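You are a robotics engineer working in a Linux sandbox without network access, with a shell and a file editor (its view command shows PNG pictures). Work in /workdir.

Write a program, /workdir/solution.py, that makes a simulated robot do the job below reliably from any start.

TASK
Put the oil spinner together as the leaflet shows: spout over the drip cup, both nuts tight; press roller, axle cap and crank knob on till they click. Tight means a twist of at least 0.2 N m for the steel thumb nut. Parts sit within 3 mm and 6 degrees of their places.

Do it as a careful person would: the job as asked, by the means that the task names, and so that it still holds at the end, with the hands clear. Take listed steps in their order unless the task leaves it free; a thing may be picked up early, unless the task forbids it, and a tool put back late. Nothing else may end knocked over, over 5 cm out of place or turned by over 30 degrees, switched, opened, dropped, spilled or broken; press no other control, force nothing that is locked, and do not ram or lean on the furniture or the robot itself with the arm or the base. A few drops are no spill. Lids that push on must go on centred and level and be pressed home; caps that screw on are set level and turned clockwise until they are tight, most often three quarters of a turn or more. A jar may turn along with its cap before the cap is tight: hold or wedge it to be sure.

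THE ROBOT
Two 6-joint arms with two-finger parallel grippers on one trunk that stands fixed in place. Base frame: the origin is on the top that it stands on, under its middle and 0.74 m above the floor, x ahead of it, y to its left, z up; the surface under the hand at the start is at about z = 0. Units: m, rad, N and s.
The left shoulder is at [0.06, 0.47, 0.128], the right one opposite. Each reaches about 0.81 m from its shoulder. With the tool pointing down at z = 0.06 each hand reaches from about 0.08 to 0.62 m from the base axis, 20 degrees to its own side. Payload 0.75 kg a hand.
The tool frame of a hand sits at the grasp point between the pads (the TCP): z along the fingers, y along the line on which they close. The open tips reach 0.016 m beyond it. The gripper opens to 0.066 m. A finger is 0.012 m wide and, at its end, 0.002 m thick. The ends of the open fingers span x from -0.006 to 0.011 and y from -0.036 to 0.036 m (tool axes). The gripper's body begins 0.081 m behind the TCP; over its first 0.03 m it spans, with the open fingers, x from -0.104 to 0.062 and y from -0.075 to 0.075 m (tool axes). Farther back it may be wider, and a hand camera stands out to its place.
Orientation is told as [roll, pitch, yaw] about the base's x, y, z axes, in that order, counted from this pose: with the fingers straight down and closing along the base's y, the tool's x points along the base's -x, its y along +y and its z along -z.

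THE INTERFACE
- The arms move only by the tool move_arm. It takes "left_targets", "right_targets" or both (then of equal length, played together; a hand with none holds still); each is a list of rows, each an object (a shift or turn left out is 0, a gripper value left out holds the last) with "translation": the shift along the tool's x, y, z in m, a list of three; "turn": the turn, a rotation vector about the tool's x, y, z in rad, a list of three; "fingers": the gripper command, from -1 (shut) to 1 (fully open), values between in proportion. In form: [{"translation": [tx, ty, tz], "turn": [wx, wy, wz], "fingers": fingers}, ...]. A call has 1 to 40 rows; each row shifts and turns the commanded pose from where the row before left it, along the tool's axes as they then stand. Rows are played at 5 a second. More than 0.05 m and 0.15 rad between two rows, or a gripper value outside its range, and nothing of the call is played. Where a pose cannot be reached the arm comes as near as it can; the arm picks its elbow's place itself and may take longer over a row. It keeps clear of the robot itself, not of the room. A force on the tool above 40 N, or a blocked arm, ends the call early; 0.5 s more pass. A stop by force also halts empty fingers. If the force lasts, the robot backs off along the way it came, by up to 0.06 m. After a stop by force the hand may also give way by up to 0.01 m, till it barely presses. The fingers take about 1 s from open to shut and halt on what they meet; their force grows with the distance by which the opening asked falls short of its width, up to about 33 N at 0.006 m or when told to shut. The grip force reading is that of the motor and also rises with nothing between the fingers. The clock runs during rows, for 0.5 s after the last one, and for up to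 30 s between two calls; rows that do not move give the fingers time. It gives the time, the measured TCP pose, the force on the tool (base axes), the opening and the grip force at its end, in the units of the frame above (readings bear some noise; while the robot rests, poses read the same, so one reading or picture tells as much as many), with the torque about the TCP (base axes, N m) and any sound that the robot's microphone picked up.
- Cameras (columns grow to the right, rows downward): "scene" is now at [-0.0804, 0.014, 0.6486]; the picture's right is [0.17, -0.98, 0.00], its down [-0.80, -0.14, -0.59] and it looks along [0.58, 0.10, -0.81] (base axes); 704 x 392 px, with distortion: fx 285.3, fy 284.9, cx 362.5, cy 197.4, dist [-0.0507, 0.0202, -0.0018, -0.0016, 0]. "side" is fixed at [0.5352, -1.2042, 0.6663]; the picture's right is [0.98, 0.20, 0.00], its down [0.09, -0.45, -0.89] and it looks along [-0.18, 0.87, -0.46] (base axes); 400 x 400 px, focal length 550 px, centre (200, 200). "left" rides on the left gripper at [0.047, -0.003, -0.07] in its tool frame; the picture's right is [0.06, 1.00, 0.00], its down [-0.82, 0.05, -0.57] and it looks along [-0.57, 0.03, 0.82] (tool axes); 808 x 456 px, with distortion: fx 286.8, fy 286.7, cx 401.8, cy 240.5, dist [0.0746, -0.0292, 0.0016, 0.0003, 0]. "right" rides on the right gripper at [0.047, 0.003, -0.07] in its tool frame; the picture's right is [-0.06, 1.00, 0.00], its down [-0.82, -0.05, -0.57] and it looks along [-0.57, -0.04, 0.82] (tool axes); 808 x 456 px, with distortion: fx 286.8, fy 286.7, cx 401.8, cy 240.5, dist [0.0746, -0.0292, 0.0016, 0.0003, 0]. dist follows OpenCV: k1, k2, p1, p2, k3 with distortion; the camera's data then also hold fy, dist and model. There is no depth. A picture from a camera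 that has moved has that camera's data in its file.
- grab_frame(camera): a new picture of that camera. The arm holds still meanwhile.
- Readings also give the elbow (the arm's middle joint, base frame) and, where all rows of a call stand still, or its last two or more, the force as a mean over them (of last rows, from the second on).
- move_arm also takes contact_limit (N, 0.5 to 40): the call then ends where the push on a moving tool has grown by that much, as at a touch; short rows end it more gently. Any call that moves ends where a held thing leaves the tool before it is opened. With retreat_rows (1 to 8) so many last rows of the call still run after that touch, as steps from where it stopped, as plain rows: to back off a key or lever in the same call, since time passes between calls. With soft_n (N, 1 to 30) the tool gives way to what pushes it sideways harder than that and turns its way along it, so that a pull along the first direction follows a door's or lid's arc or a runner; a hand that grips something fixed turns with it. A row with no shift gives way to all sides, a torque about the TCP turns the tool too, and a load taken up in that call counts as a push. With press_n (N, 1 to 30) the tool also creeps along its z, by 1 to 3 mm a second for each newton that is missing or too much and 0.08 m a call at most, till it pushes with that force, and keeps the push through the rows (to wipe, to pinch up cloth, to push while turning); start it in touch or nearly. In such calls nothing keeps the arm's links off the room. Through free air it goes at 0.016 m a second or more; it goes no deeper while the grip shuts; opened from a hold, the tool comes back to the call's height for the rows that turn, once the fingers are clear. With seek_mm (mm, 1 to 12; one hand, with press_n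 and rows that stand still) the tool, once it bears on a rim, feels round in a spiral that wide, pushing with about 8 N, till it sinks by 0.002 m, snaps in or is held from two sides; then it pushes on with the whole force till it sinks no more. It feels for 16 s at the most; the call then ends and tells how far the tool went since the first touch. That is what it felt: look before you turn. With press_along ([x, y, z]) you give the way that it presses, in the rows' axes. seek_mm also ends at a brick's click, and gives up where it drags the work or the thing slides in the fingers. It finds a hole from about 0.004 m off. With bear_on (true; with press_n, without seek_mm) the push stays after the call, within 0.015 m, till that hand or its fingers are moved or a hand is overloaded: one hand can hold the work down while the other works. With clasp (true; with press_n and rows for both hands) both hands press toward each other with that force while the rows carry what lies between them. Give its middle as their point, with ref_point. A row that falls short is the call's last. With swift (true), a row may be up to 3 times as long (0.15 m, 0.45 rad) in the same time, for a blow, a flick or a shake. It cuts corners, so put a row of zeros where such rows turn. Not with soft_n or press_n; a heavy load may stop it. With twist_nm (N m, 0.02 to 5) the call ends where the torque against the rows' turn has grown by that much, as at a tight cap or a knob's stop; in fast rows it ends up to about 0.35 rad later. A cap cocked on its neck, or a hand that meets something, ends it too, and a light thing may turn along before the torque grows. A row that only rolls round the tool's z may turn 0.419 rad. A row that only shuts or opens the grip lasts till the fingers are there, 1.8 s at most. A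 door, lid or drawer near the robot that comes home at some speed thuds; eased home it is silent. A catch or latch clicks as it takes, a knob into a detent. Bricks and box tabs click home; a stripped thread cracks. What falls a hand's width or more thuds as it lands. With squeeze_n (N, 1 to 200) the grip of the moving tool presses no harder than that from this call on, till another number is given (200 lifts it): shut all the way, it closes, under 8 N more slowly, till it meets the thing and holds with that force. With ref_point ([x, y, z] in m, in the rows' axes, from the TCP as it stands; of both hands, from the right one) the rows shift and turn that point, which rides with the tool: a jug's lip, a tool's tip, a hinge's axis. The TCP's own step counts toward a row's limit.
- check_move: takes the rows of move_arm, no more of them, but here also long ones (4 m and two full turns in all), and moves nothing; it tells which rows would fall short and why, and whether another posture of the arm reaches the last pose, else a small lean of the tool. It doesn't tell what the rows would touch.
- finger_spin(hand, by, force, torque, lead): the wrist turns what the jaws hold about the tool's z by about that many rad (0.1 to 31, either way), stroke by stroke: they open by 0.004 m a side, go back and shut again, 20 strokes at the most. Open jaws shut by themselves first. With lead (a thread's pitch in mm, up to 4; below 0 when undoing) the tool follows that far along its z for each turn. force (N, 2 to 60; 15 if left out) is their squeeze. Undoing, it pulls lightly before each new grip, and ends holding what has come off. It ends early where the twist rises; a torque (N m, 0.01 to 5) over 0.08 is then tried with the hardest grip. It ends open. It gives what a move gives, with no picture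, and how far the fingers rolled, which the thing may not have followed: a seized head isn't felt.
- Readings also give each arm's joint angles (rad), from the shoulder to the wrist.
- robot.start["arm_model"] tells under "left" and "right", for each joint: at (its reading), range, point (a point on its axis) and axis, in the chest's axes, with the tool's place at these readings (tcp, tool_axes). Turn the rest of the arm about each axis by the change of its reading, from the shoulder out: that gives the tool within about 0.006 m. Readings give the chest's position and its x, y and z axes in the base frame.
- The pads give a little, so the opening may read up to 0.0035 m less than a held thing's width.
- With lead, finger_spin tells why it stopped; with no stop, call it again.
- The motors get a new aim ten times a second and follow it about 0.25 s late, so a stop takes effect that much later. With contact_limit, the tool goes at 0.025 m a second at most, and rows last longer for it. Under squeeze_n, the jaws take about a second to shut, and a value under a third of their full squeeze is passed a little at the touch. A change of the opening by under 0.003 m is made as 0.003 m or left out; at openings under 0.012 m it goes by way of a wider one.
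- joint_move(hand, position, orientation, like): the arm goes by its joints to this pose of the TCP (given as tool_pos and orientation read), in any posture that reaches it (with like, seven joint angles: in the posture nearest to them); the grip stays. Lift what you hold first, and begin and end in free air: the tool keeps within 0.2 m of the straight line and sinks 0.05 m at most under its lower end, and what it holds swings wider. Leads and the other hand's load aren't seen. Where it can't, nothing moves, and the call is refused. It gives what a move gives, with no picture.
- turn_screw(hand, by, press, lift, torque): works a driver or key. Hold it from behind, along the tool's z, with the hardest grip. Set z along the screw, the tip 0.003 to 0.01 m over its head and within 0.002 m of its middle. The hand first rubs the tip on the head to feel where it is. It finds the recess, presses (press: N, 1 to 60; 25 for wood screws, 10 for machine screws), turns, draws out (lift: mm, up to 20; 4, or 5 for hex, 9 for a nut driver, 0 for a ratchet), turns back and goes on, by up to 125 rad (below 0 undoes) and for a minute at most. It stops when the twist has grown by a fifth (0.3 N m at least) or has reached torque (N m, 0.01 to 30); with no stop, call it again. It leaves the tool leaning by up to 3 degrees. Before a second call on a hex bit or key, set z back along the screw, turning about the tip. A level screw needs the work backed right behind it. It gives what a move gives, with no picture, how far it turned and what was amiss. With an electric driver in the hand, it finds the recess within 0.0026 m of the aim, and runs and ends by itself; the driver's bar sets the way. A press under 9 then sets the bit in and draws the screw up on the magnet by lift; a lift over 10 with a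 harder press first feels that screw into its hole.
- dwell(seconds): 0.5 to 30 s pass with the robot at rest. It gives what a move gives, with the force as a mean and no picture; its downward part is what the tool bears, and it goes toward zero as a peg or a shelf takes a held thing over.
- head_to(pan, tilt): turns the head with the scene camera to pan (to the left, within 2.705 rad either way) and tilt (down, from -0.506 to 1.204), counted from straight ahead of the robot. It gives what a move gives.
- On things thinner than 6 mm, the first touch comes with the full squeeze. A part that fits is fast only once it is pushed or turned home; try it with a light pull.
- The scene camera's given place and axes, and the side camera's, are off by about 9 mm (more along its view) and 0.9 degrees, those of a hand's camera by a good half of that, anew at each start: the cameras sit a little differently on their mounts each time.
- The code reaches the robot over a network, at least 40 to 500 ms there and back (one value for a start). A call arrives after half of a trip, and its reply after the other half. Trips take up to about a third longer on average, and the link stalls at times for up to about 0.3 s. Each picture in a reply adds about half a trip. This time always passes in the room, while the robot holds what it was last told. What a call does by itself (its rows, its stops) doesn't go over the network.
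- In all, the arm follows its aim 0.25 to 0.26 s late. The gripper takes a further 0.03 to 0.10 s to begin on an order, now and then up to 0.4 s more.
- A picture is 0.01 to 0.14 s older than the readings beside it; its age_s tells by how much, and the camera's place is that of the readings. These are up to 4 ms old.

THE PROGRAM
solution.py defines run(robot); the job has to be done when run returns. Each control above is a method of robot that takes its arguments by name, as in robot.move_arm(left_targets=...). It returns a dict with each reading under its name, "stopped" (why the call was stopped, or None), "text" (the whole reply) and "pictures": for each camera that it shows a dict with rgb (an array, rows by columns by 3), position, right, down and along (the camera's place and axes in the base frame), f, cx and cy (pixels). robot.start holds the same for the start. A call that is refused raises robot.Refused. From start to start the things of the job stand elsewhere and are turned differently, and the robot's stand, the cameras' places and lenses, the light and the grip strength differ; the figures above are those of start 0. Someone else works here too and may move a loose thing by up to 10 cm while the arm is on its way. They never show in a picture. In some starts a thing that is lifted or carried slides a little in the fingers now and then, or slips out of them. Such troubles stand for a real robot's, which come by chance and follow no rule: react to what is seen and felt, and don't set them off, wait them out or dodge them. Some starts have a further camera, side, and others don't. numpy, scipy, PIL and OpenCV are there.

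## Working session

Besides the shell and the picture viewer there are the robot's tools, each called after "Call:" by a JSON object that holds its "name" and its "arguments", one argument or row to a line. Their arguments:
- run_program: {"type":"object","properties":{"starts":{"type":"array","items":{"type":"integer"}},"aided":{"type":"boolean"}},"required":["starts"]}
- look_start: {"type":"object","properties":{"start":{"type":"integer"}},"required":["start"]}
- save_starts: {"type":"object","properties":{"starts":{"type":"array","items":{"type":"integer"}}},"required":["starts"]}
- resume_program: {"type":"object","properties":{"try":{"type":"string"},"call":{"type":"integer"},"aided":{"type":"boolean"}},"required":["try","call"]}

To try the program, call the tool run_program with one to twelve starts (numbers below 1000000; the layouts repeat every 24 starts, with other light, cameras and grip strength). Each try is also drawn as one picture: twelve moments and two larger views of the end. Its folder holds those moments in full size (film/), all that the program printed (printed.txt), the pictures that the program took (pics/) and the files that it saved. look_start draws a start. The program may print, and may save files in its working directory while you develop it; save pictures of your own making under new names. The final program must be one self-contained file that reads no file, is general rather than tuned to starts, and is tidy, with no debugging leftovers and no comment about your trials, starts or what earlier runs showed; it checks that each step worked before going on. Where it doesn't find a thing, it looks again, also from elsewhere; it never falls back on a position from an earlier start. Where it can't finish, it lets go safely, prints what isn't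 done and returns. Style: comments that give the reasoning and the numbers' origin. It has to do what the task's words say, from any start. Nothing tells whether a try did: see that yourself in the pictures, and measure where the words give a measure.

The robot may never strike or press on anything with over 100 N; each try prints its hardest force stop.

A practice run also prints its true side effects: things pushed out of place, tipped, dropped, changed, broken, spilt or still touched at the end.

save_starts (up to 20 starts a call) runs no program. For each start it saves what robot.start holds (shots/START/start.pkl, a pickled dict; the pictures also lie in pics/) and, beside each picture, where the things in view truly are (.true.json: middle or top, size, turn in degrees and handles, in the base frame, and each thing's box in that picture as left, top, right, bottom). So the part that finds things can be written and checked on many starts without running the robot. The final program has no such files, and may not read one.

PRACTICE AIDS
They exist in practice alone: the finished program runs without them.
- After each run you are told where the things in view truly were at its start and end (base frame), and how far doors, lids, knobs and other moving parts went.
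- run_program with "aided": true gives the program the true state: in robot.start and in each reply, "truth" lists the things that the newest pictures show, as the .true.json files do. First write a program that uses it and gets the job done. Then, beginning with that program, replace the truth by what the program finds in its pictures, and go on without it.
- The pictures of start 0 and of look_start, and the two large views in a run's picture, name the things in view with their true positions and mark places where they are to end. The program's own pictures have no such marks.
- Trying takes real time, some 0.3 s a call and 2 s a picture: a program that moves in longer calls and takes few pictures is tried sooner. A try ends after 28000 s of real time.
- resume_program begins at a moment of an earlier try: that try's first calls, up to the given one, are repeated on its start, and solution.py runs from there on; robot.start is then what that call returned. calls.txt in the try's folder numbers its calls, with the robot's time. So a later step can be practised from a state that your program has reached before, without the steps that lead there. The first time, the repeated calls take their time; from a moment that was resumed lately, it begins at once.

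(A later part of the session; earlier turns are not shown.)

```bash
cd /workdir; cat src/e_arm.py
```

```text
# ---------------------------------------------------------------- the arms

# Link lengths from robot.start["arm_model"]. The joint angles used here are zero with the arm stretched out
# level; the limits are the model's, a little narrowed.
UPPER_ARM, FOREARM, HAND = 0.3059, 0.3, 0.1998
FLANGE = spin(Y, 90 * DEG)
LOWEST = np.array([-2.9, -3.1, 0.0, -2.0, 0.25, -2.9])
HIGHEST = np.array([2.9, -0.25, 2.6, 2.0, 2.1, 2.9])
STRETCH = 0.595                 # shoulder to wrist; at the full 0.606 the elbow would have no control left
DOWNWARD = spin(Y, 180 * DEG)   # the tool at orientation zero
FULL_OPENING = 66 * MM

# A joint comes to rest short of its aim: by its friction, either way, and by its sag. Both were measured over
# many moves, in degrees, as a constant and a share for each N m that the arm's own weight puts on the joint.
FRICTION = np.array([[0.16, 0.53, 0.44, 0.1, 0.22, 0.14], [0, 0.08, 0, 0, 0, 0]]) * DEG
SAG = np.array([[0, 0.18, 0.41, 0, 0, 0], [0, 0.15, 0, 0.66, 0.28, 0]]) * DEG


def links(angles):
    """The frames of elbow, wrist and tool, from the shoulder."""
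    q = np.moveaxis(angles, -1, 0)
    elbow = spin(Z, q[0]) @ spin(Y, q[1]) @ shift(UPPER_ARM)
    wrist = elbow @ spin(Y, q[2]) @ shift(FOREARM)
    return elbow, wrist, wrist @ spin(X, q[3]) @ spin(Y, q[4]) @ spin(X, q[5]) @ shift(HAND) @ FLANGE


def angles_for(tool):
    """Joint angles, elbow up, for tool frames given from the shoulder, and the stretch that they take."""
    wrist = tool[..., :3, 3] - HAND * tool[..., :3, Z]
    stretch = length(wrist)
    far = np.clip(stretch, 0.02, UPPER_ARM + FOREARM - 1e-6)
    swing = np.arctan2(wrist[..., Y], wrist[..., X])
    lift = -np.arcsin(wrist[..., Z] / stretch) - np.arccos((UPPER_ARM**2 + far**2 - FOREARM**2) / (2 * UPPER_ARM * far))
    bend = np.arccos((far**2 - UPPER_ARM**2 - FOREARM**2) / (2 * UPPER_ARM * FOREARM))
    rest = spin(Y, -lift - bend) @ spin(Z, -swing) @ tool @ FLANGE.T
    return np.stack([swing, lift, bend, np.arctan2(rest[..., 1, 0], -rest[..., 2, 0]),
                     np.arccos(np.clip(rest[..., 0, 0], -1, 1)), np.arctan2(rest[..., 0, 1], rest[..., 0, 2])], -1), stretch


def burden(angles):
    """The moments (N m) of the arm's weight that matter, taking 8, 9 and 9 N for upper arm, forearm and hand."""
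    elbow, wrist, tool = links(angles)
    hand = 9 * 0.4 * (tool - wrist)[..., :3, 3]
    arm = 8.5 * elbow[..., :3, 3] + 13.5 * wrist[..., :3, 3] + hand
    axes = (elbow[..., :3, Y], wrist[..., :3, X], (wrist @ spin(X, angles[..., 3]))[..., :3, Y])
    result = np.zeros(angles.shape)
    for joint, axis, lever in zip((1, 3, 4), axes, (arm, hand, hand)):
        result[..., joint] = axis[..., Y] * lever[..., X] - axis[..., X] * lever[..., Y]
    return result


def eased(count):
    """Shares of a way for so many rows, starting and ending gently."""
    speed = np.minimum(np.minimum(np.arange(count), np.arange(count)[::-1]) + 0.5, 2.0)
    return np.cumsum(speed) / speed.sum()


def rows_for(way, turn, pace):
    """How many eased rows a move of that length and turn takes at this share of the greatest speed."""
    return int(np.ceil(max(way / 0.04, turn / 0.12) / pace + 1.5))


class Link:
    """The line to the robot, with its latest readings and the sounds it has reported."""

    def __init__(self, robot):
        self.robot, self.reply, self.heard = robot, robot.start, ""

    def call(self, control, **arguments):
        try:
            self.reply = getattr(self.robot, control)(**arguments)
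        except self.robot.Refused as refusal:
            raise Mishap(f"{control} was refused: {refusal}") from refusal
        self.heard += str(self.reply.get("heard", ""))
        return self.reply

    def picture(self, camera):
        return self.robot.grab_frame(camera=camera)["pictures"][camera]


class Arm:
    """One arm. angles are the joints as read; pose is where the tool truly is, given the measured errors."""

    def __init__(self, link, side):
        self.link, self.side = link, side
        start = link.robot.start
        self.shoulder = shift(*np.add(start["chest position"], start["arm_model"][side]["point"][1]))
        self.read_mount = inv(self.read_pose) @ View(start["pictures"][side]).read
        self.set_errors(np.zeros(18))
        self.aim = self.read_pose       # the commanded pose, from which the rows count
        self.bias = np.zeros(6)         # what the friction model leaves unexplained, such as a load's sag
        self.moves = 0                  # free moves since the load last changed
        self.held = None
        self.errand = None              # while the hand is down among things: its goal, and how far it came down

    def set_errors(self, errors):
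        """The errors of the shoulder's frame, of the six joints' zeros and of the camera's mount."""
        self.errors, self.zeros = errors, errors[6:12]
        self.root, self.mount = self.shoulder @ nudge(errors[:6]), self.read_mount @ nudge(errors[12:])

    def reading(self, name):
        return self.link.reply[f"{self.side}_{name}"]

    @property
    def read_pose(self):
        return frame(Rotation.from_euler("xyz", self.reading("orientation")).as_matrix(),
                     self.reading("tool_pos")) @ DOWNWARD

    @property
    def angles(self):
        return angles_for(inv(self.shoulder) @ self.read_pose)[0]

    @property
    def pose(self):
        return self.pose_at(self.angles)

    @property
    def opening(self):
        return self.reading("grip_width")

    @property
    def has_lost_load(self):
        return self.held is not None and self.opening < self.held.part.width * MM / 2

    def pose_at(self, angles):
        return self.root @ links(angles + self.zeros)[2]

    def solve(self, poses):
        """The joint angles for true poses, and the spare reach (m), which is negative where there are none."""
        angles, stretch = angles_for(inv(self.root) @ poses)
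        angles = angles - self.zeros
        return angles, np.where(((angles > LOWEST) & (angles < HIGHEST)).all(-1), STRETCH - stretch, -1.0)

    def look(self):
        view = View(self.link.picture(self.side), self.opening)
        view.angles = angles_for(inv(self.shoulder) @ view.read @ inv(self.read_mount))[0]
        self.place_view(view)
        return view

    def place_view(self, view):
        view.mount, view.tool = self.mount, self.pose_at(view.angles)
        view.pose = view.tool @ self.mount

    def take_aim(self):
        """Makes the commanded pose a known one; only in free air."""
        self.aim = self.read_pose
        self.link.call("joint_move", hand=self.side, position=list(self.reading("tool_pos")),
                       orientation=list(self.reading("orientation")))

    def send(self, aims, opening=None, rest=1, **options):
        """Plays rows through the commanded poses, then holds still for some rows."""
        rows = []
        for aim in aims:
            step = step_of(inv(self.aim) @ aim)
            most = 0.41 if abs(np.delete(step, Z)).max() < 1e-7 else 0.145    # a row's limits; a plain roll may be longer
            count = int(max(length(step[:3]) / most, length(step[3:]) / 0.048)) + 1
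            for k in range(count):
                row = step_of(inv(nudge(step * k / count)) @ nudge(step * (k + 1) / count)).round(7)
                rows.append({"translation": row[3:].tolist(), "turn": row[:3].tolist()})
            self.aim = aim
        rows += [{"translation": [0.0, 0.0, 0.0]} for _ in range(rest)]
        if opening is not None:
            rows[0]["fingers"] = float(np.clip(2 * opening / FULL_OPENING - 1, -1, 1))
        for first in range(0, len(rows), 40):
            reply = self.link.call("move_arm", **{f"{self.side}_targets": rows[first:first + 40]}, **options)
            if reply["stopped"]:
                self.aim = self.read_pose
                break
        return reply

    def lead(self, angles, way):
        """The aim's lead over joints that move forward (way 1) or back (-1), or that are to stay put (0)."""
        moments = burden(angles)
        return way * (FRICTION[0] + FRICTION[1] * moments) - SAG[0] - SAG[1] * moments + self.bias

    def drive(self, path, free=True, **options):
        """Moves the joints through the rows of the path. Only moves in free air teach about friction."""
        path = np.atleast_2d(path)
        steps = np.diff(np.vstack([self.angles, path]), axis=0)
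        way = np.sign(steps) * (abs(steps) > 1e-5)
        for k in range(1, len(way)):
            way[k] = np.where(way[k] == 0, way[k - 1], way[k])
        reply = self.send(self.shoulder @ links(path + self.lead(path, way))[2], **options)
        if reply["stopped"]:
            if free:
                raise Mishap(reply["stopped"])
        elif free:
            # Each call's aim is off by about a millimetre at random, so a miss is believed only in part.
            self.bias += max(1 / (self.moves + 1.5), 0.25) * abs(way[-1]) * np.clip(path[-1] - self.angles, -DEG, DEG)
            self.moves += 1
        return reply

    def swept(self, stations, pace=1.0):
        """The rows of a path that runs straight, in joint angles, from station to station."""
        rows = []
        for start, end in zip(stations, stations[1:]):
            poses = self.pose_at(np.linspace(start, end, 9))
            steps = step_of(inv(poses[:-1]) @ poses[1:])
            count = rows_for(length(steps[:, 3:]).sum(), length(steps[:, :3]).sum(), pace)
            rows.append(start + eased(count)[:, None] * (end - start))
        return np.vstack(rows)

    def straight(self, goal, pace=0.5):
        """The rows of a path on which the tool runs straight to the goal."""
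        start = self.pose
        step = step_of(inv(start) @ goal)
        shares = eased(rows_for(length(step[3:]), length(step[:3]), pace))
        return self.solve(np.array([start @ nudge(share * step) for share in shares]))[0]

    def glide(self, goal, pace=0.5, **options):
        return self.drive(self.straight(goal, pace), **options)

    def withdraw(self, **options):
        """Goes straight up to the height from which the errand began."""
        goal, lift = self.errand
        self.glide(shift(z=max(goal[Z, 3] + lift - self.pose[Z, 3], 0)) @ self.pose, **options)
        self.errand = None

    def rates(self, point):
        """How the tool turns and how a point of it (room) moves with each joint: 6 x 6."""
        moved = self.pose_at(self.angles + 1e-5 * np.eye(6)) @ inv(self.pose)
        return step_of(shift(*-point) @ moved @ shift(*point)).T / 1e-5

    def settle(self, goal, point, tolerance=0.5 * MM, turn=2 * DEG):
        """Brings a point of the tool (its frame) to its place in the goal pose; gives the sideways miss.

        Turning the shoulder or the elbow back means crossing up to 20 mm of slack, so the last millimetres are
        made with the swing and the wrist, at the price of a fraction of a degree in lean.
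        """
        allowed = np.array([0.8 * DEG, 0.8 * DEG, turn, tolerance, tolerance, 2 * MM])
        for attempt in range(7):
            here = apply(self.pose, point)
            miss = step_of(shift(*-here) @ goal @ inv(self.pose) @ shift(*here))
            if attempt == 6 or (length(miss[3:5]) < tolerance and (abs(miss) < allowed).all()):
                return length(miss[3:5])
            rates = self.rates(here) / allowed[:, None]
            for joints in ([0, 4], [0, 4, 5], [0, 3, 4, 5], [0, 1, 3, 4, 5], [0, 1, 2, 3, 4, 5]):
                step = np.zeros(6)
                step[joints] = np.linalg.lstsq(rates[:, joints], miss / allowed, rcond=None)[0]
                if abs(rates @ step - miss / allowed).max() < 0.85:
                    break
            self.drive(self.angles + np.where(abs(step) > 0.02 * DEG, step, 0))

    def grip(self, opening, **options):
        return self.send([], opening, **options)
```

```bash
cd /workdir; cat src/g_bench.py
```

```text
# ---------------------------------------------------------------- the bench

# How far off the arms may be, from the robot's description: the shoulder's frame, the joints' zeros, the camera.
ERROR_SPREAD = np.repeat([0.3 * DEG, 4 * MM, 2.5 * DEG, 2.5 * DEG, 0.6 * DEG, 5 * MM], 3)
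SIGHT = unit(np.array([-0.36, 0, 0.93]))    # tool frame: the middle of what the open fingers leave in view
CALIBRATION_VIEWS = 8

# Places (x, y) that the left hand looks at to see its half of the table, and then to see behind things.
LOOKOUTS = [(0.5, 0.05), (0.52, 0.33), (0.32, 0.3), (0.1, 0.2)]
FURTHER_LOOKOUTS = [(0.2, 0.02), (0.4, 0.18), (0.6, 0.22), (0.45, 0.48), (0.26, 0.46), (0.1, 0.33)]


def whitener(weight, turn, place):
    """Scales a pose's error to unit size, given a fit's weight and what no picture can better."""
    floor = np.diag(np.repeat([turn, place], 3) ** 2)
    return np.linalg.cholesky(np.linalg.inv(np.linalg.inv(weight + np.eye(6)) + floor)).T


class Bench:
    """The robot at its table, and what is known of the things on it."""

    def __init__(self, robot):
        self.link = Link(robot)
        self.arms = [Arm(self.link, side) for side in ("left", "right")]
        self.base = self.leaflet = None
        self.head = None    # where the head's camera truly is, once the survey is over
        self.loose, self.fitted = [], []
        self.last_seen = np.array([0.3, 0.0, 0.0])    # where a search for a lost part begins
        self.tumbled = False                          # whether a part may have fallen over
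        self.random = np.random.default_rng(0)
        self.robot_cloud = ROBOT.surface(12 * MM)

    def things(self, without=None):
        """Bodies and poses (room) of all that is on the table."""
        return ([(BASE, self.base)] + [(t.part.body, self.base @ t.pose) for t in self.fitted if t is not without]
                + [(t.part.body, t.pose) for t in self.loose if t is not without])

    def assembly(self, without=None):
        """The base and what is fitted to it, as one body."""
        return BASE.joined([(thing.part.body, thing.pose) for thing in self.fitted if thing is not without])

    def around(self, thing=None):
        """All that could hide the thing, as one body."""
        return Body().joined(self.things(thing) + [(LEAFLET, self.leaflet), (ROBOT, EYE)])

    def room(self, without=None, things=None):
        clouds = [apply(pose, body.cloud) for body, pose in things or self.things(without)]
        return Room(clouds + [self.robot_cloud, apply(self.leaflet, LEAFLET.surface(15 * MM))],
                    apply(self.leaflet, (LEAFLET_DEPTH, 0, 0))[X])

    # ------------------------------------------------------------ getting about

    def home(self, arm):
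        """Joint angles at which the arm is out of the other's way and hides nothing from the head."""
        return arm.solve(arm.root @ shift(0.2, 0, 0.19) @ DOWNWARD)[0]

    def travel(self, arm, goal, opening=None):
        """Takes the hand, and what it holds, to the joint angles by a free way; the other arm makes room first."""
        for other in self.arms:
            if other is not arm and abs(other.angles - self.home(other)).max() > 10 * DEG:
                self.follow_way(other, self.home(other))
        self.follow_way(arm, goal, opening)

    def approach(self, arm, goal, lift, opening=None):
        """Takes the hand to a place straight above the goal."""
        self.travel(arm, arm.solve(shift(z=lift) @ goal)[0], opening)
        arm.errand = goal, lift

    def go_home(self):
        for arm in self.arms:
            self.follow_way(arm, self.home(arm))

    def follow_way(self, arm, goal, opening=None):
        load = arm.held and Hull.round_load(arm.held.part, arm.held.pose)
        stations = self.room().way(arm, goal, max(arm.opening, opening or 0), load)
        if stations is None:
            raise Mishap(f"no free way for the {arm.side} hand")
        if len(stations) > 1:
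            arm.drive(arm.swept(stations, 0.7 if load else 1.0), opening=opening)

    def viewpoints(self, arm, point, distances, height=0.0):
        """Free joint angles from which the hand's camera has the point in the clear, and the camera's places."""
        bearing = np.arctan2(*(point - arm.root[:3, 3])[1::-1])
        heading, tilt, roll, distance = grid(bearing + span(-120, 120, 20) * DEG, span(-30, 45, 15) * DEG,
                                             span(-30, 30, 15) * DEG, distances)
        hands = spin(Z, heading) @ spin(Y, -tilt) @ spin(X, roll) @ DOWNWARD
        eyes = point - distance[:, None] * (hands[:, :3, :3] @ SIGHT)
        hands[:, :3, 3] = eyes - hands[:, :3, :3] @ arm.mount[:3, 3]
        angles, spare = arm.solve(hands)
        usable = (spare > 10 * MM) & (abs(angles[:, 3]) < 1.0) & (hands[:, Z, 3] > height)
        gaps, heights = self.room().gap(arm, angles[usable], FULL_OPENING)
        usable[usable] = (gaps > FAR_ENOUGH - MM) & (heights > 50 * MM)
        return angles[usable], eyes[usable]

    # ------------------------------------------------------------ the arms' errors

    def sight_fingers(self, arm):
        """Where the fingers are, seen from the hand's camera; this tells how the camera sits on the hand."""
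        view = arm.look()
        view.pose, view.mount = arm.mount, None
        fingers = Body(*[Wire(*edge) for side in (-1, 1) for edge in finger_edges(view.opening, side)])
        roll, x, y, z = grid(span(-2, 2, 1) * DEG, *[span(-9, 9, 1.5) * MM] * 3)
        found = fit([view], fingers, view.best_motion(fingers, EYE, shift(x, y, z) @ spin(Z, roll), blur=1.5),
                    (2, 2, 2, 10, 10, 10), reach=9, pivot=EYE)
        return [(inv(view.pose) @ found.pose, whitener(found.weight, 0.05 * DEG, 0.15 * MM))] * int(found.support > 0.6)

    def sight_base(self, view, doubt):
        """The base as the view shows it, when the camera may point wrong by doubt (degrees)."""
        green = view.tones[..., 2] - 1.5 * view.tones[..., 1]
        pitch, yaw, roll = grid(*[span(-doubt, doubt, 0.8) * DEG] * 2, span(-doubt / 2, doubt / 2, 2) * DEG)
        motions = view.pose @ spin(X, pitch) @ spin(Y, yaw) @ spin(Z, roll) @ inv(view.pose)
        return fit([view], BASE, view.best_motion(BASE, self.base, motions, image=green, blur=2), (5, 5, 5, 30, 30, 30), reach=12)

    def calibrate(self):
        """Measures both arms' errors and the base's place by looking at the base from many postures."""
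        fingers, sights, views = {arm: [] for arm in self.arms}, {arm: [] for arm in self.arms}, []
        for arm in self.arms:
            for opening in (25 * MM, FULL_OPENING):
                arm.grip(opening)
                fingers[arm] += self.sight_fingers(arm)
                self.solve_errors(fingers, sights)
        for arm in self.arms:
            # High enough to clear the posts (168 mm) even with the errors still unknown.
            angles, _ = self.viewpoints(arm, apply(self.base, (0, -0.03, 0.04)), (0.27, 0.36), height=0.22)
            chosen = [angles[length(angles - angles.mean(0)).argmin()]]
            while len(chosen) < CALIBRATION_VIEWS + 4:    # unlike postures, and some to spare
                chosen.append(angles[length((angles[:, None] - chosen) * [2, 2, 1.5, 1, 1, 0.5]).min(1).argmax()])
            spare = chosen[CALIBRATION_VIEWS:]
            for goal in chosen[:1] + sorted(chosen[1:CALIBRATION_VIEWS], key=lambda goal: goal[5]) + spare:
                if len(sights[arm]) < CALIBRATION_VIEWS:
                    self.travel(arm, goal)
                    view = arm.look()
                    found = self.sight_base(view, (12, 7, 4)[min(len(sights[arm]), 2)])
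                    note("sight", arm.side, found.support, found.count, step_of(inv(self.base) @ found.pose) / np.repeat([DEG, MM], 3))
                    if found.support > 0.5 and found.count > 100:
                        sights[arm].append((view.angles, inv(view.pose) @ found.pose, whitener(found.weight, 0.07 * DEG, 0.4 * MM)))
                        self.solve_errors(fingers, sights)
                    views.append((arm, view))
            if len(sights[arm]) < CALIBRATION_VIEWS - 3:
                raise Mishap(f"the {arm.side} hand's camera does not make out the base")
        if self.solve_errors(fingers, sights) > 1.6:    # twice the usual
            raise Mishap("the sights of the base do not agree")
        for arm, view in views:
            arm.place_view(view)
        return [view for _, view in views]

    def solve_errors(self, fingers, sights):
        """The arms' errors and the base's place on the table that explain all sights best; gives the misfit."""
        def misfit(values):
            base = shift(*values[:2]) @ spin(Z, values[2])
            result = [(values[:3] - start[:3]) / [0.1, 0.1, 0.3]]
            for arm, errors in zip(self.arms, values[3:].reshape(2, -1)):
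                arm.set_errors(errors)
                result += [errors / ERROR_SPREAD] + [scale @ step_of(arm.mount @ seen) for seen, scale in fingers[arm]]
                if sights[arm]:
                    angles, seen, scale = map(np.array, zip(*sights[arm]))
                    stray = step_of(about(-base[:3, 3], arm.pose_at(angles) @ arm.mount @ seen @ inv(base)))
                    result.append((scale @ stray[..., None]).ravel())
            return np.concatenate(result)

        start = np.r_[self.base[:2, 3], yaw_of(self.base), self.arms[0].errors, self.arms[1].errors]
        values = least_squares(misfit, start, loss="soft_l1", f_scale=2, x_scale=0.01, max_nfev=30).x
        self.base = shift(*values[:2]) @ spin(Z, values[2])
        note("solve", np.sqrt(np.mean(misfit(values) ** 2)))
        return np.sqrt(np.mean(misfit(values) ** 2))

    # ------------------------------------------------------------ keeping track of the base

    def measure_base(self, view, expected, screen=None, without=None):
        """The base as this view has it, which takes in what is left of the arm's errors; or else as expected."""
        body = self.assembly(without)
        found = fit([view], body, expected, (0.3, 0.3, 1, 2, 2, 1), screen, reach=6)
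        if found.support < 0.45 and found.count > 100:    # it slides on the table if a hand pushes it
            x, y, yaw = grid(*[span(-10, 10, 1.5) * MM] * 2, span(-4, 4, 1) * DEG)
            pose = view.best_motion(body, expected, about(expected[:3, 3], shift(x, y) @ spin(Z, yaw)), screen)
            other = fit([view], body, pose, (0.3, 0.3, 1, 2, 2, 1), screen, reach=4)
            note("   wide base", found.support, other.support)
            if other.support > max(found.support + 0.15, 0.45):
                found, self.base = other, flattened(other.pose)
        note("base", found.support, found.count, step_of(inv(expected) @ found.pose) / np.repeat([DEG, MM], 3))
        return found.pose if found.support > 0.35 and found.count > 100 else expected

    def spot_moved_base(self):
        """The base as the head's camera sees it, if that is not where it was."""
        scene = View(self.link.picture("scene"))
        scene.pose = self.head
        here = fit([scene], self.assembly(), self.base, (0.1, 0.1, 0.5, 1.5, 1.5, 1), reach=2)
        there = here if here.support > 0.55 else find_base(scene, self.assembly())
        note("spot", here.support, there.support)
        return flattened(there.pose) if there.support > max(here.support + 0.15, 0.3) else None

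    def follow_base(self):
        """Finds the base again if it has been moved: roughly with the head's camera, finely with a hand's."""
        moved = self.spot_moved_base()
        if moved is not None:
            self.base = moved
            for arm in self.arms:
                for view in [] if arm.held else self.look_at(arm, apply(moved, (0, -0.03, 0.04)), 0.25):
                    self.base = flattened(self.measure_base(view, self.base))

    # ------------------------------------------------------------ looking for things

    def look_at(self, arm, point, height=0.13):
        """Views (one, or none) of a point from as nearly above as may be, with the hand over the tallest part."""
        angles, eyes = self.viewpoints(arm, point, (0.3,), height)
        if not len(angles):
            return []
        price = -2 * unit(eyes - point)[:, Z] + 0.15 * length(angles - arm.angles) + 0.2 * length(angles[:, 3::2])
        self.travel(arm, angles[price.argmin()], FULL_OPENING)
        return [arm.look()]

    def lookouts(self, places):
        return [(arm, np.array([x, side * y, 0])) for arm, side in zip(self.arms[::-1], (-1, 1)) for x, y in places]

    def take_in(self, parts, views):
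        """Adds those of the parts that the views show to the loose things; gives the others."""
        known, missing = self.things() + [(LEAFLET, self.leaflet), (ROBOT, EYE)], list(parts)
        for thing in find(parts, views, known, Body().joined(known[-2:-1]), self.tumbled):
            note("found", thing.part.name, thing.merit, thing.middle, thing.lean)
            self.loose.append(thing)
            missing.remove(thing.part)
            if thing.part in (BAR, WHEEL, ROLLER, CAP) and thing.lean == UPRIGHT:    # marks that show from above
                orient(thing, nearest_views(views, thing.middle, 3), self.around(thing))
        return missing

    def survey(self, parts):
        """Finds the base and the leaflet with the head's camera, then the arms' errors, then the parts."""
        for arm in self.arms if self.base is None else []:    # at the start the hands are high above everything
            arm.take_aim()
            arm.drive(arm.swept([arm.angles, self.home(arm)]))
        for pan, tilt in ((0.0, 0.95), (0.3, 0.8), (-0.3, 0.8), (0.0, 1.15)):
            self.link.call("head_to", pan=pan, tilt=tilt)
            scene = View(self.link.picture("scene"))
            found = find_base(scene, BASE)
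            if found.support > 0.45:
                break
        else:
            raise Mishap("the spinner's base is nowhere to be seen")
        self.base, self.leaflet, self.loose = flattened(found.pose), find_leaflet(scene), []
        views = self.calibrate()
        leaflet = self.base @ inv(flattened(found.pose)) @ self.leaflet
        self.leaflet = fit(nearest_views(views, leaflet[:3, 3], 6), LEAFLET, leaflet,
                           (0.01, 0.01, 3, 15, 15, 0.01), Body().joined(self.things()), reach=12).pose
        for arm, point in self.lookouts(LOOKOUTS):
            views += self.look_at(arm, point)
        self.take_in(parts, views)
        self.head = self.base @ inv(found.pose) @ scene.pose

    def search(self, parts):
        """Looks for parts, first where one was last seen and then farther and farther from there."""
        near = self.last_seen
        nearest = min(self.arms, key=lambda arm: length(arm.root[:3, 3] - near))
        places = sorted(self.lookouts(LOOKOUTS + FURTHER_LOOKOUTS), key=lambda place: length(place[1] - near))
        for arm, point in [(nearest, near * (1, 1, 0))] + places:
            views = self.look_at(arm, point)
            parts = self.take_in(parts, views) if views else parts
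            if not parts:
                return

    def look_closely(self, thing, mark, turns, others):
        """A view from where a mark on the thing would show best, over the turns that it may have."""
        turns, choices = turns[::len(turns) // 12 + 1], []
        for arm in self.arms:
            angles, eyes = self.viewpoints(arm, thing.middle, (0.14 + thing.part.radius,))
            for k in self.random.permutation(len(eyes))[:80]:
                seen = len(mark_outlines(thing, mark, turns, eyes[k], 500, others)[0]) / len(turns)
                choices.append((seen / (1 + 0.04 * length(angles[k] - arm.angles) + 0.1 * abs(angles[k, 3])), arm, angles[k]))
        if not choices:
            raise Mishap(f"no hand gets a view of the {thing.part.name}")
        _, arm, angles = max(choices, key=lambda choice: choice[0])
        self.travel(arm, angles, FULL_OPENING)
        return arm.look()

    def inspect(self, thing):
        """Looks at the thing from one side after another until it is plain which way it faces."""
        views, turns = [], thing.part.turns
        for _ in range(5):
            views.append(self.look_closely(thing, thing.part.mark, turns, self.around(thing)))
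            self.measure(thing, views[-1])
            turns = orient(thing, views, self.around(thing))
            if thing.oriented:
                return
        raise Mishap(f"cannot tell which way the {thing.part.name} faces")

    def measure(self, thing, view):
        """Corrects a loose thing's place from a near view, or forgets it if it is no longer there."""
        others = self.around(thing)
        if len(view.outline(thing.part.body, thing.pose, others)[0]) > 30:
            seen = weigh(view, thing, others, 8)
            note("measure", thing.part.name, seen.merit, (seen.middle - thing.middle) / MM)
            show(view, [(thing.part.body, seen.pose)])
            if seen.merit < 0.7 * CONVINCING:
                self.loose.remove(thing)
                self.last_seen = thing.middle
                raise Mishap(f"the {thing.part.name} is no longer where it was")
            thing.pose = seen.pose
```

```bash
cd /workdir; cat src/f_plan.py; cat dev/z_job.py dev/z_note.py dev/mk.sh dev/sum.sh
```

```text
# ---------------------------------------------------------------- room to move

class Hull:
    """A convex piece of the hand or its load, in the tool's frame."""

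    def __init__(self, corners):
        self.corners = corners
        self.planes = np.unique(ConvexHull(corners).equations.round(6), axis=0).astype(np.float32)

    @classmethod
    def tapered(cls, *sections):
        """From cross-sections (z, x from, x to, y from, y to), in mm."""
        return cls(np.array([(x, y, z) for z, *sides in sections for x, y in box(*sides)]) * MM)

    @classmethod
    def round_load(cls, part, grip):
        """An upright prism round a part, which sits at grip in the tool's frame."""
        plan = part.body.cloud[:, :2]
        plan = np.unique(plan[(plan @ ring(1, 0, 16)[0][:, :2].T).argmax(0)], axis=0)
        return cls(apply(grip, np.vstack([np.c_[plan, np.full(len(plan), z)] for z in (0, part.height)])))

    def distance(self, points):
        return (points @ self.planes[:, :3].T + self.planes[:, 3]).max(-1)


# From the gripper's given sizes and its pictures. A finger's y counts outwards from its pad.
FINGERTIP = Hull.tapered((15.5, -2, 11.5, 0, 2.5), (-32, -22, 22, 0, 24))
FINGER_ROOT = Hull.tapered((-32, -22, 22, 0, 24), (-48, -28, 40, 0, 42), (-81, -38, 55, 0, 42))
GRIPPER = [Hull.tapered((-81, -45, 62, -75, 75), (-125, -45, 62, -75, 75)),       # rail
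           Hull.tapered((-81, -104, -30, -30, 30), (-150, -104, -30, -30, 30)),   # the bracket beside it
           Hull.tapered((-125, -45, 45, -45, 45), (-240, -45, 45, -45, 45))]      # wrist
FOREARM_RADIUS = 40 * MM
FAR_ENOUGH = 30 * MM    # gaps are not told apart beyond this
SLIM = 4 * MM           # the fingertips' place is known that much better than the rest of the hand's

# The robot's own standing parts, measured in the pictures: the mast, which leans back, and the arms' feet.
ROBOT = Body(Tube(52, 0, 85), Tube(32, 60, 400, turn=spin(Y, -20 * DEG), at=(20, 0, 0)),
             *[Tube(radius, 0, top, at=(60, y, 0)) for y in (-470, 470) for radius, top in ((105, 12), (78, 170))])


def hand_gap(poses, opening, points, load=None):
    """The least distance from the hand, and its load, to any of the points, for each tool pose."""
    hulls = [FINGERTIP, FINGER_ROOT, *GRIPPER] + ([load] if load else [])
    corners = np.vstack([hull.corners for hull in hulls] + [(0, -0.075, 0)])
    low, high = corners.min(0) - FAR_ENOUGH, corners.max(0) + FAR_ENOUGH
    gaps = np.full(len(poses), FAR_ENOUGH)
    for first in range(0, len(poses), 32):
        some = poses[first:first + 32]
        bounds = apply(some, corners).reshape(-1, 3)
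        near = points[((points > bounds.min(0) - FAR_ENOUGH) & (points < bounds.max(0) + FAR_ENOUGH)).all(1)]
        local = apply(inv(some), near).astype(np.float32)
        inside = ((local > low) & (local < high)).all(-1)
        local = local[inside]
        mirrored = np.c_[local[:, X], abs(local[:, Y]) - np.float32(opening / 2), local[:, Z]]
        distances = np.full(inside.shape, FAR_ENOUGH)
        distances[inside] = np.min([FINGERTIP.distance(mirrored) + SLIM, FINGER_ROOT.distance(mirrored)]
                                   + [hull.distance(local) for hull in hulls[2:]], axis=0)
        gaps[first:first + 32] = distances.min(1, initial=FAR_ENOUGH)
    return gaps


def hand_corners(opening, load=None):
    """The corners of the fingertips, and those of all the rest."""
    tips, roots = (np.vstack([(hull.corners + [0, opening / 2, 0]) * [1, side, 1] for side in (-1, 1)])
                   for hull in (FINGERTIP, FINGER_ROOT))
    return tips, np.vstack([roots] + [hull.corners for hull in GRIPPER + ([load] if load else [])])


class Room:
    """What the hands have to keep clear of: points on things, the table and the wall behind the leaflet."""

    def __init__(self, clouds, wall):
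        self.points, self.wall = np.vstack(clouds), wall
        self.tall = self.points[self.points[:, Z] > 0.08]

    @cached_property
    def plan(self):
        return cKDTree(self.points[self.points[:, Z] < 0.15, :2])

    def gap(self, arm, angles, opening, load=None):
        """The distance to things and the wall, and the height of the lowest corner, for each set of angles."""
        elbow, wrist, tool = (arm.root @ pose for pose in links(angles + arm.zeros))
        tips, rest = (apply(tool, corners) for corners in hand_corners(opening, load))
        gaps = np.minimum(hand_gap(tool, opening, self.points, load),
                          self.wall - np.maximum(tips[..., X].max(1), rest[..., X].max(1)))
        forearm = np.linspace(elbow[:, :3, 3], wrist[:, :3, 3], 8)[2:]
        gaps = np.minimum(gaps, self.tall_tree.query(forearm, distance_upper_bound=0.08)[0].min(0) - FOREARM_RADIUS)
        return gaps, np.minimum(tips[..., Z].min(1) + SLIM, rest[..., Z].min(1))

    @cached_property
    def tall_tree(self):
        return cKDTree(self.tall)

    def way(self, arm, goal, opening, load=None):
        """Stations (joint angles) of a short, free way to the goal, or None."""
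        ends = np.array([arm.angles, goal])
        end_places = arm.pose_at(ends)[:, :3, 3]

        def leeway(angles):
            gaps, heights = self.gap(arm, angles, opening, load)
            return np.minimum(gaps, heights / 3)    # well above the table, where a small part may lie unseen

        def detours(end):
            pose = arm.pose_at(end)
            inward = unit((arm.root[:3, 3] - pose[:3, 3]) * [1, 1, 0])
            rise, pull = grid([0, 0.03, 0.06, 0.1, 0.15, 0.2], [0, 0.04, 0.09, 0.16])
            angles, spare = arm.solve(shift(pull * inward[X], pull * inward[Y], rise) @ pose)
            return [end] + list(angles[1:][spare[1:] > 0])

        def travel(start, end):
            return length((end - start) * [0.4, 0.4, 0.3, 0.15, 0.15, 0.08])

        def free(start, end):
            key = start.tobytes() + end.tobytes()
            if key not in known:
                angles = np.linspace(start, end, int(travel(start, end) / 0.012) + 2)
                # The arm trails its path by up to 10 mm; near the ends it goes slowly and may pass closer.
                from_ends = length(arm.pose_at(angles)[:, None, :3, 3] - end_places)
                known[key] = (leeway(angles) >= np.minimum((at_ends - 2 * MM + 0.1 * from_ends).min(1), 18 * MM)).all()
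            return known[key]

        known, at_ends = {}, leeway(ends)
        ways = [(ends[0], up, down, ends[1]) for up in detours(ends[0]) for down in detours(ends[1])]
        for stations in sorted(ways, key=lambda way: sum(map(travel, way, way[1:]))):
            if free(*stations[:2]) and free(*stations[2:]) and free(*stations[1:3]):
                return [stations[0]] + [b for a, b in zip(stations, stations[1:]) if travel(a, b) > 0]
        return None


# ---------------------------------------------------------------- grips and routes

TILTS = np.array([-40, -30, -20, -10, 0, 8, 15, 22, 30, 37, 45, 55]) * DEG   # positive lowers the camera's side
SIDE_TILTS = np.r_[70:181:15, 195:311:15] * DEG
PLAY = 7 * MM       # between each open pad and the part
REGRIP = 10.0       # the price of setting a part down and taking it again; the other prices count against it


def open_for(part):
    return min(part.width * MM + 2 * PLAY, FULL_OPENING)


def pad_of(part):
    """The point of the tool that comes to lie between the pads on the part: 4 mm up from the fingertips."""
    return np.array([part.pad, 0, 11.5]) * MM


def lift_for(part):
    """From the grip up to where the fingertips are well above the part."""
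    return max(part.height - part.floor * MM + 35 * MM, 55 * MM)


def grasps_of(part, tilts):
    """Tool frames in the part's frame, grips by tilts, and which of them the part's own shape allows."""
    hands = spin(Y, -tilts) @ DOWNWARD @ shift(*-pad_of(part))
    tips = apply(hands, FINGERTIP.corners[FINGERTIP.corners[:, Z] > 0])[..., Z]
    heights = np.select([np.cos(tilts) > 0.5, np.cos(tilts) < -0.5],
                        [part.floor * MM - tips.min(1), part.height - part.floor * MM - tips.max(1)], part.height / 2)
    x, y, heading = np.array(part.grips).T
    grasps = (shift(x * MM, y * MM) @ spin(Z, heading))[:, None] @ shift(z=heights) @ hands
    allowed = hand_gap(grasps.reshape(-1, 4, 4), open_for(part), part.body.cloud) > SLIM + 0.5 * MM
    return grasps, allowed.reshape(grasps.shape[:2])


@dataclass
class Move:
    arm: Arm
    grasp: np.ndarray    # the tool in the part's frame as it is taken
    target: np.ndarray   # where the part is brought
    final: bool


@dataclass
class Stop:
    """A place where a part is taken or put down, with a price for each arm, grip and tilt."""

    pose: np.ndarray
    lift: float          # how far the hand goes straight up and down there
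    room: Room
    prices: np.ndarray
    checked: np.ndarray  # for each arm, whether nearness is in the prices yet


class Router:
    """Finds the cheapest chain of grips that takes a part from where it lies to its goal.

    Prices are for lean, stretch and nearness to other things, and for being like a tool pose that has failed.
    A move costs the prices at both its ends. Nearness is slow to work out, so it is added only where it counts.
    """

    def __init__(self, arms, part, grasps, allowed, failed=()):
        self.arms, self.part, self.grasps, self.allowed, self.failed = arms, part, grasps, allowed, failed

    @classmethod
    def for_loose(cls, arms, thing, failed=()):
        return cls(arms, thing.part, *grasps_of(thing.part, np.r_[TILTS, SIDE_TILTS] if thing.lean else TILTS), failed)

    @classmethod
    def for_held(cls, arm, failed=()):
        """The grip is given, but a round part may still be put down at any heading."""
        grasps = (spin(Z, HEADINGS if arm.held.part.is_round else HEADINGS[:1]) @ inv(arm.held.pose))[:, None]
        return cls([arm], arm.held.part, grasps, np.ones(grasps.shape[:2], bool), failed)

    def stop(self, pose, room, lift=None, extra=0.0):
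        lift = lift or lift_for(self.part)
        tools = pose @ self.grasps
        usable = self.allowed & (abs(tools[..., Z, Y]) < 0.13) & (tools[..., Z, Z] < -0.5)
        tools, prices = tools[usable], np.full((len(self.arms),) + usable.shape, np.inf)
        tilt = np.arctan2(-tools[:, Z, X], -tools[:, Z, Z]) / DEG
        tips, rest = (apply(tools, corners)[..., Z].min(1) for corners in hand_corners(open_for(self.part)))
        common = 0.025 * abs(tilt) + 0.05 * np.maximum(-tilt, 0) + np.where((tips > 0.3 * MM) & (rest > 6 * MM), 0, np.inf)
        for other in self.failed:
            common += 3 * ((length(tools[:, :3, 3] - other[:3, 3]) < 0.03) & (np.einsum("nij,ij->n", tools[:, :3, :3], other[:3, :3]) > 2.8))
        for arm, own in zip(self.arms, prices):
            (angles, spare), spare_above = arm.solve(tools), arm.solve(shift(z=lift) @ tools)[1]
            spare = np.minimum(spare, spare_above)
            price = 0.5 * angles[:, 3] ** 2 + 0.15 * angles[:, 5] ** 2 + 60 * np.maximum(25 * MM - spare, 0)
            own[usable] = np.where(spare > 0, common + price, np.inf)
        return Stop(pose, lift, room, prices + extra, np.zeros(len(self.arms), bool))

    def check(self, stop, number):
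        """Raises an arm's prices by how near its open hand comes to other things on its way down."""
        arm, usable = self.arms[number], np.isfinite(stop.prices[number])
        gaps = np.full(usable.sum(), FAR_ENOUGH)
        for rise in span(0, stop.lift, 35 * MM):
            left = gaps > 6 * MM
            if left.any():
                angles = arm.solve(shift(z=rise) @ stop.pose @ self.grasps[usable][left])[0]
                gaps[left] = np.minimum(gaps[left], stop.room.gap(arm, angles, open_for(self.part))[0])
        stop.prices[number][usable] += np.where(gaps > 6 * MM, 4 * np.maximum((22 * MM - gaps) / (16 * MM), 0) ** 2, np.inf)
        stop.checked[number] = True

    def cheapest_of(self, stops):
        """The stop, the grasp and the price that are best for a single taking or putting down."""
        while stops:
            stop = min(stops, key=lambda stop: stop.prices.min() + 0.5 * (not stop.checked.all()))
            arm, grip, tilt = np.unravel_index(stop.prices.argmin(), stop.prices.shape)
            if stop.checked[arm] or not np.isfinite(stop.prices.min()):
                return stop, self.grasps[grip, tilt], stop.prices.min()
            self.check(stop, arm)
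        return None, None, np.inf

    def spots(self, room, leans):
        """Stops at free places on the table, the roomier the cheaper."""
        part, found = self.part, []
        x, y = grid(span(0.09, 0.45, 0.03), span(-0.39, 0.39, 0.03))
        for lean in leans:
            plan = apply(part.resting(lean), part.body.cloud)[:, :2]
            plan = plan[ConvexHull(plan).vertices]
            plan = np.vstack([np.linspace(a, b, 1 + int(length(b - a) / 0.02), endpoint=False)
                              for a, b in zip(plan, np.roll(plan, 1, 0))] + [(0, 0)])
            yaws = HEADINGS[:1] if part.is_round and lean == UPRIGHT else HEADINGS[::2]
            for yaw in yaws:
                stands = shift(x, y) @ spin(Z, yaw)
                free = room.plan.query(apply(stands, np.c_[plan, np.zeros(len(plan))])[..., :2])[0].min(1)
                price = 30 * np.maximum(0.07 - free, 0)
                chosen, apart = [], 0.04 if len(yaws) == 1 else 0.08
                for k in np.argsort(price + 0.1 * abs(y)):
                    if free[k] > 18 * MM and all(np.hypot(x[k] - x[j], y[k] - y[j]) > apart for j in chosen):
                        chosen.append(k)
                found += [self.stop(stands[k] @ part.resting(lean), room, extra=price[k]) for k in chosen]
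        return found

    def first_move(self, start, goal, direct=True):
        """The first move of the cheapest chain, or None. Without direct the chain has a stop on the table."""
        stops = [start, goal]
        chain, total = self.cheapest_chain(stops, 1) if direct else (None, np.inf)
        if total > REGRIP + 2:
            stops += self.spots(goal.room, {UPRIGHT, round(lean_of(start.pose) / LYING) * LYING})
            other, other_total = self.cheapest_chain(stops, 3)
            chain, total = (other, other_total) if other_total < total else (chain, total)
        if chain is None:
            return None
        arm, kind, stop = chain[0]
        grip, tilt = ((start.prices[arm, :, kind].argmin(), kind) if self.part.is_round
                      else np.unravel_index(kind, self.allowed.shape))
        note("chain", self.part.name, total, [(self.arms[a].side, k) for a, k, _ in chain])
        return Move(self.arms[arm], self.grasps[grip, tilt], stops[stop].pose, stop == 1)

    def cheapest_chain(self, stops, most):
        """The cheapest chain from the first stop to the second, as [(arm, kind of grasp, stop)], and its price.

        It has one move if most is 1, else from two up to most.
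        """
        while True:
            # A round part may be put down at another heading, so only the tilt has to match at both ends.
            prices = np.array([(stop.prices.min(1) if self.part.is_round else stop.prices.reshape(len(self.arms), -1))
                               + 0.5 * ~stop.checked[:, None] for stop in stops]).reshape(len(stops), -1)
            reached, history, best = np.r_[0, np.full(len(stops) - 1, np.inf)], [], (np.inf, 0)
            for count in range(1, most + 1):
                taken = reached[:, None] + prices
                put = taken.min(0) + prices
                history.append((taken.argmin(0), put.argmin(1)))
                reached = put.min(1)
                if (count > 1 or most == 1) and reached[1] < best[0]:
                    best = (reached[1], count)
                reached[:2] = np.inf
                reached += REGRIP
            if best[1] == 0:
                return None, np.inf
            chain, stop, unchecked = [], 1, set()
            for source, way in history[best[1] - 1::-1]:
                arm, kind = divmod(way[stop], prices.shape[1] // len(self.arms))
                chain.insert(0, (arm, kind, stop))
                unchecked |= {(end, arm) for end in (stop, source[way[stop]]) if not stops[end].checked[arm]}
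                stop = source[way[stop]]
            if not unchecked:
                return chain, best[0]
            for stop, arm in unchecked:
                self.check(stops[stop], arm)


def free_arc(arm, room, axis, grasp, opening):
    """The widest range of headings (high, low) through which the hand can go round an upright axis at that grasp."""
    headings = np.arange(0, 720, 4) * DEG
    angles, spare = arm.solve(axis @ spin(Z, headings) @ grasp)
    usable = (spare > 3 * MM) & (abs(angles[:, 3]) < 1.3) & (abs(angles[:, 5]) < 2.7)
    usable[:90][usable[:90]] = usable[90:][usable[90:]] = room.gap(arm, angles[:90][usable[:90]], opening)[0] > 9 * MM
    runs = np.split(np.arange(len(headings)), np.flatnonzero(~usable))
    widest = max(runs, key=len)
    return (headings[widest[-1]], headings[widest[1]]) if len(widest) > 1 else (0.0, 0.0)


import os
WATCH=[None];SHOWN=[0];CALLS=[0];JOB=[None]
def show(view,items,scale=1.5):
    im=cv2.resize(view.rgb.clip(0,255).astype(np.uint8)[...,::-1],None,fx=scale,fy=scale,interpolation=cv2.INTER_CUBIC)
    for k,(body,pose) in enumerate(items):
        others=Body().joined([it for j,it in enumerate(items) if j!=k])
        for p in view.outline(body,pose,others)[1]:
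            u,v=np.round((p+0.5)*scale-0.5).astype(int);im[v,u]=[(0,0,255),(255,255,0),(255,0,255)][k%3]
    cv2.imwrite(f'v{CALLS[0]:04d}_{SHOWN[0]:03d}.jpg',im,[1,90]);note(f'      [v{CALLS[0]:04d}_{SHOWN[0]:03d}]');SHOWN[0]+=1
class Spy:
    def __init__(s,robot): s.r=robot;s.start=robot.start;s.Refused=robot.Refused;s.truth={}
    def __getattr__(s,name):
        f=getattr(s.r,name)
        def g(**k):
            r=f(**k);CALLS[0]+=1
            s.last=r
            extra=[l for l in r['text'].split('\n') if l and 'joints allow' not in l and not l.startswith(('time_s','left_','right_','chest','head ','stops so far'))]
            if extra and name!='grab_frame': note('   >>',CALLS[0],name,' | '.join(extra).replace('; the commanded pose is now the measured one','')[:300])
            b=JOB[0]
            if name=='grab_frame' and WATCH[0] and b:
                for t in r.get('truth',[]):
                    if t['name']=='spinner base': s.base=t
                for t in r.get('truth',[]):
                    if NAMES.get(t['name']) is WATCH[0] and hasattr(s,'base'):
                        B=shift(*s.base['centre'][:2])@spin(Z,s.base['yaw']*DEG)@shift(y=0.041)
                        c=apply(inv(B),t['centre']);txt=''
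                        for a in b.arms:
                            if a.held:
                                e=apply(b.base,c)-apply(a.pose@a.held.pose,(0,0,a.held.part.height/2))
                                if length(e)<0.03: txt=f' inhand err {e/MM}'
                        if length(c[:2])<0.14 or txt: note('      T',c/MM,'tilt',t['tilt'],'yaw',t['yaw']-s.base['yaw'],t['foot_top_z'],'B',s.base['centre'][:2],s.base['yaw'],txt)
            return r
        return g
class P(pickle.Pickler):
    def persistent_id(s,o):
        if isinstance(o,type) and o.__name__ in ('Job','Arm','Link','Thing','Load'): return ('cls',o.__name__)
        if isinstance(o,Part): return ('part',o.name)
        if isinstance(o,Step): return ('step',STEPS.index(o))
        if isinstance(o,Spy): return ('robot',0)
def save(b,k):
    P(open(f'state{k:02d}.pkl','wb')).dump(dict(k=k,calls=CALLS[0],job=b));note('==== step',k,'call',CALLS[0],'time',b.link.reply['time_s'],'cpu',time.process_time())
def restore(robot,f):
    class U(pickle.Unpickler):
        def persistent_load(s,i): return {'cls':lambda:globals()[i[1]],'part':lambda:{p.name:p for p in NAMES.values()}[i[1]],'step':lambda:STEPS[i[1]],'robot':lambda:robot}[i[0]]()
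    st=U(open(f,'rb')).load();CALLS[0]=st['calls']
    return st['job'],st['k']
def run(robot):
    robot=Spy(robot)
    try:
        if RESUME:
            b,first=restore(robot,RESUME);b.link.call('dwell',seconds=0.5);JOB[0]=b
        else:
            b=JOB[0]=Job(robot);first=0
            b.persist(b.survey,[s.part for s in STEPS]);note('surveyed',b.link.reply['time_s'],'cpu',time.process_time())
            b.persist(b.make_way)
        for k in range(first,LAST):
            save(b,k);WATCH[0]=STEPS[k].part
            b.persist(b.do,STEPS[k])
        save(b,LAST)
        b.go_home();robot.grab_frame(camera='scene')
    except Exception:
        note(traceback.format_exc());print(traceback.format_exc()[-300:])
import pickle,time,traceback
np.set_printoptions(precision=2,suppress=True,linewidth=200)
LOGF=[]
def note(*a):
    if not LOGF: LOGF.append(open('log.txt','w'))
    print(*[f'{x:.2f}' if isinstance(x,(float,np.floating)) else x for x in a],flush=True,file=LOGF[0])
NAMES={'drip cup':CUP,'bearing bush':BUSH,'spinner drum':DRUM,'spinner basket':BASKET,'spinner lid':LID,'spacer sleeve':SLEEVE,'bridge bar':BAR,'hand wheel':WHEEL,'steel thumb nut':NUT,'drive roller':ROLLER,'axle cap':CAP,'crank knob':KNOB}
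def layout(ts):
    things=[];base=leaf=None
    for t in ts:
        P=shift(*t['centre'][:2])@spin(Z,t['yaw']*DEG)
        if t['name']=='spinner base': base=P@shift(y=0.041)
        elif 'leaflet' in t['name']: leaf=P@spin(Z,90*DEG)@shift(-0.0965)
        elif t['name'] in NAMES:
            p=NAMES[t['name']]
            if p is DRUM: P=P@shift(y=0.013)
            things.append(Thing(p,P@p.resting(LYING if p is KNOB else UPRIGHT)))
    return base,leaf,things

import sys as _sys,types as _types
if __name__ not in _sys.modules or _sys.modules[__name__].__dict__ is not globals():
    class _M(_types.ModuleType):
        def __getattr__(s,n): return globals()[n]
    _sys.modules[__name__]=_M(__name__)
#!/bin/bash
# mk.sh LAST [statefile]
cd /workdir; echo "LAST=$1;RESUME='$2'" > /tmp/z_cfg.py; python build.py dev/z_note.py /tmp/z_cfg.py dev/z_job.py && python -c "import solution"
#!/bin/bash
# sum.sh run-dirs: the remarkable lines of each log
for d in "$@"; do echo "## $d $(grep '==== step' $d/log.txt | tail -1)"; awk '/==== step/{st=$3} /MISHAP|BLOCKED|SLIPPED|FORK|NOT SEATED|wide|Traceback|Error|   >>/ && !/torque grew|heard/ {print "  s" st ": " substr($0,1,170)}' $d/log.txt; done
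```

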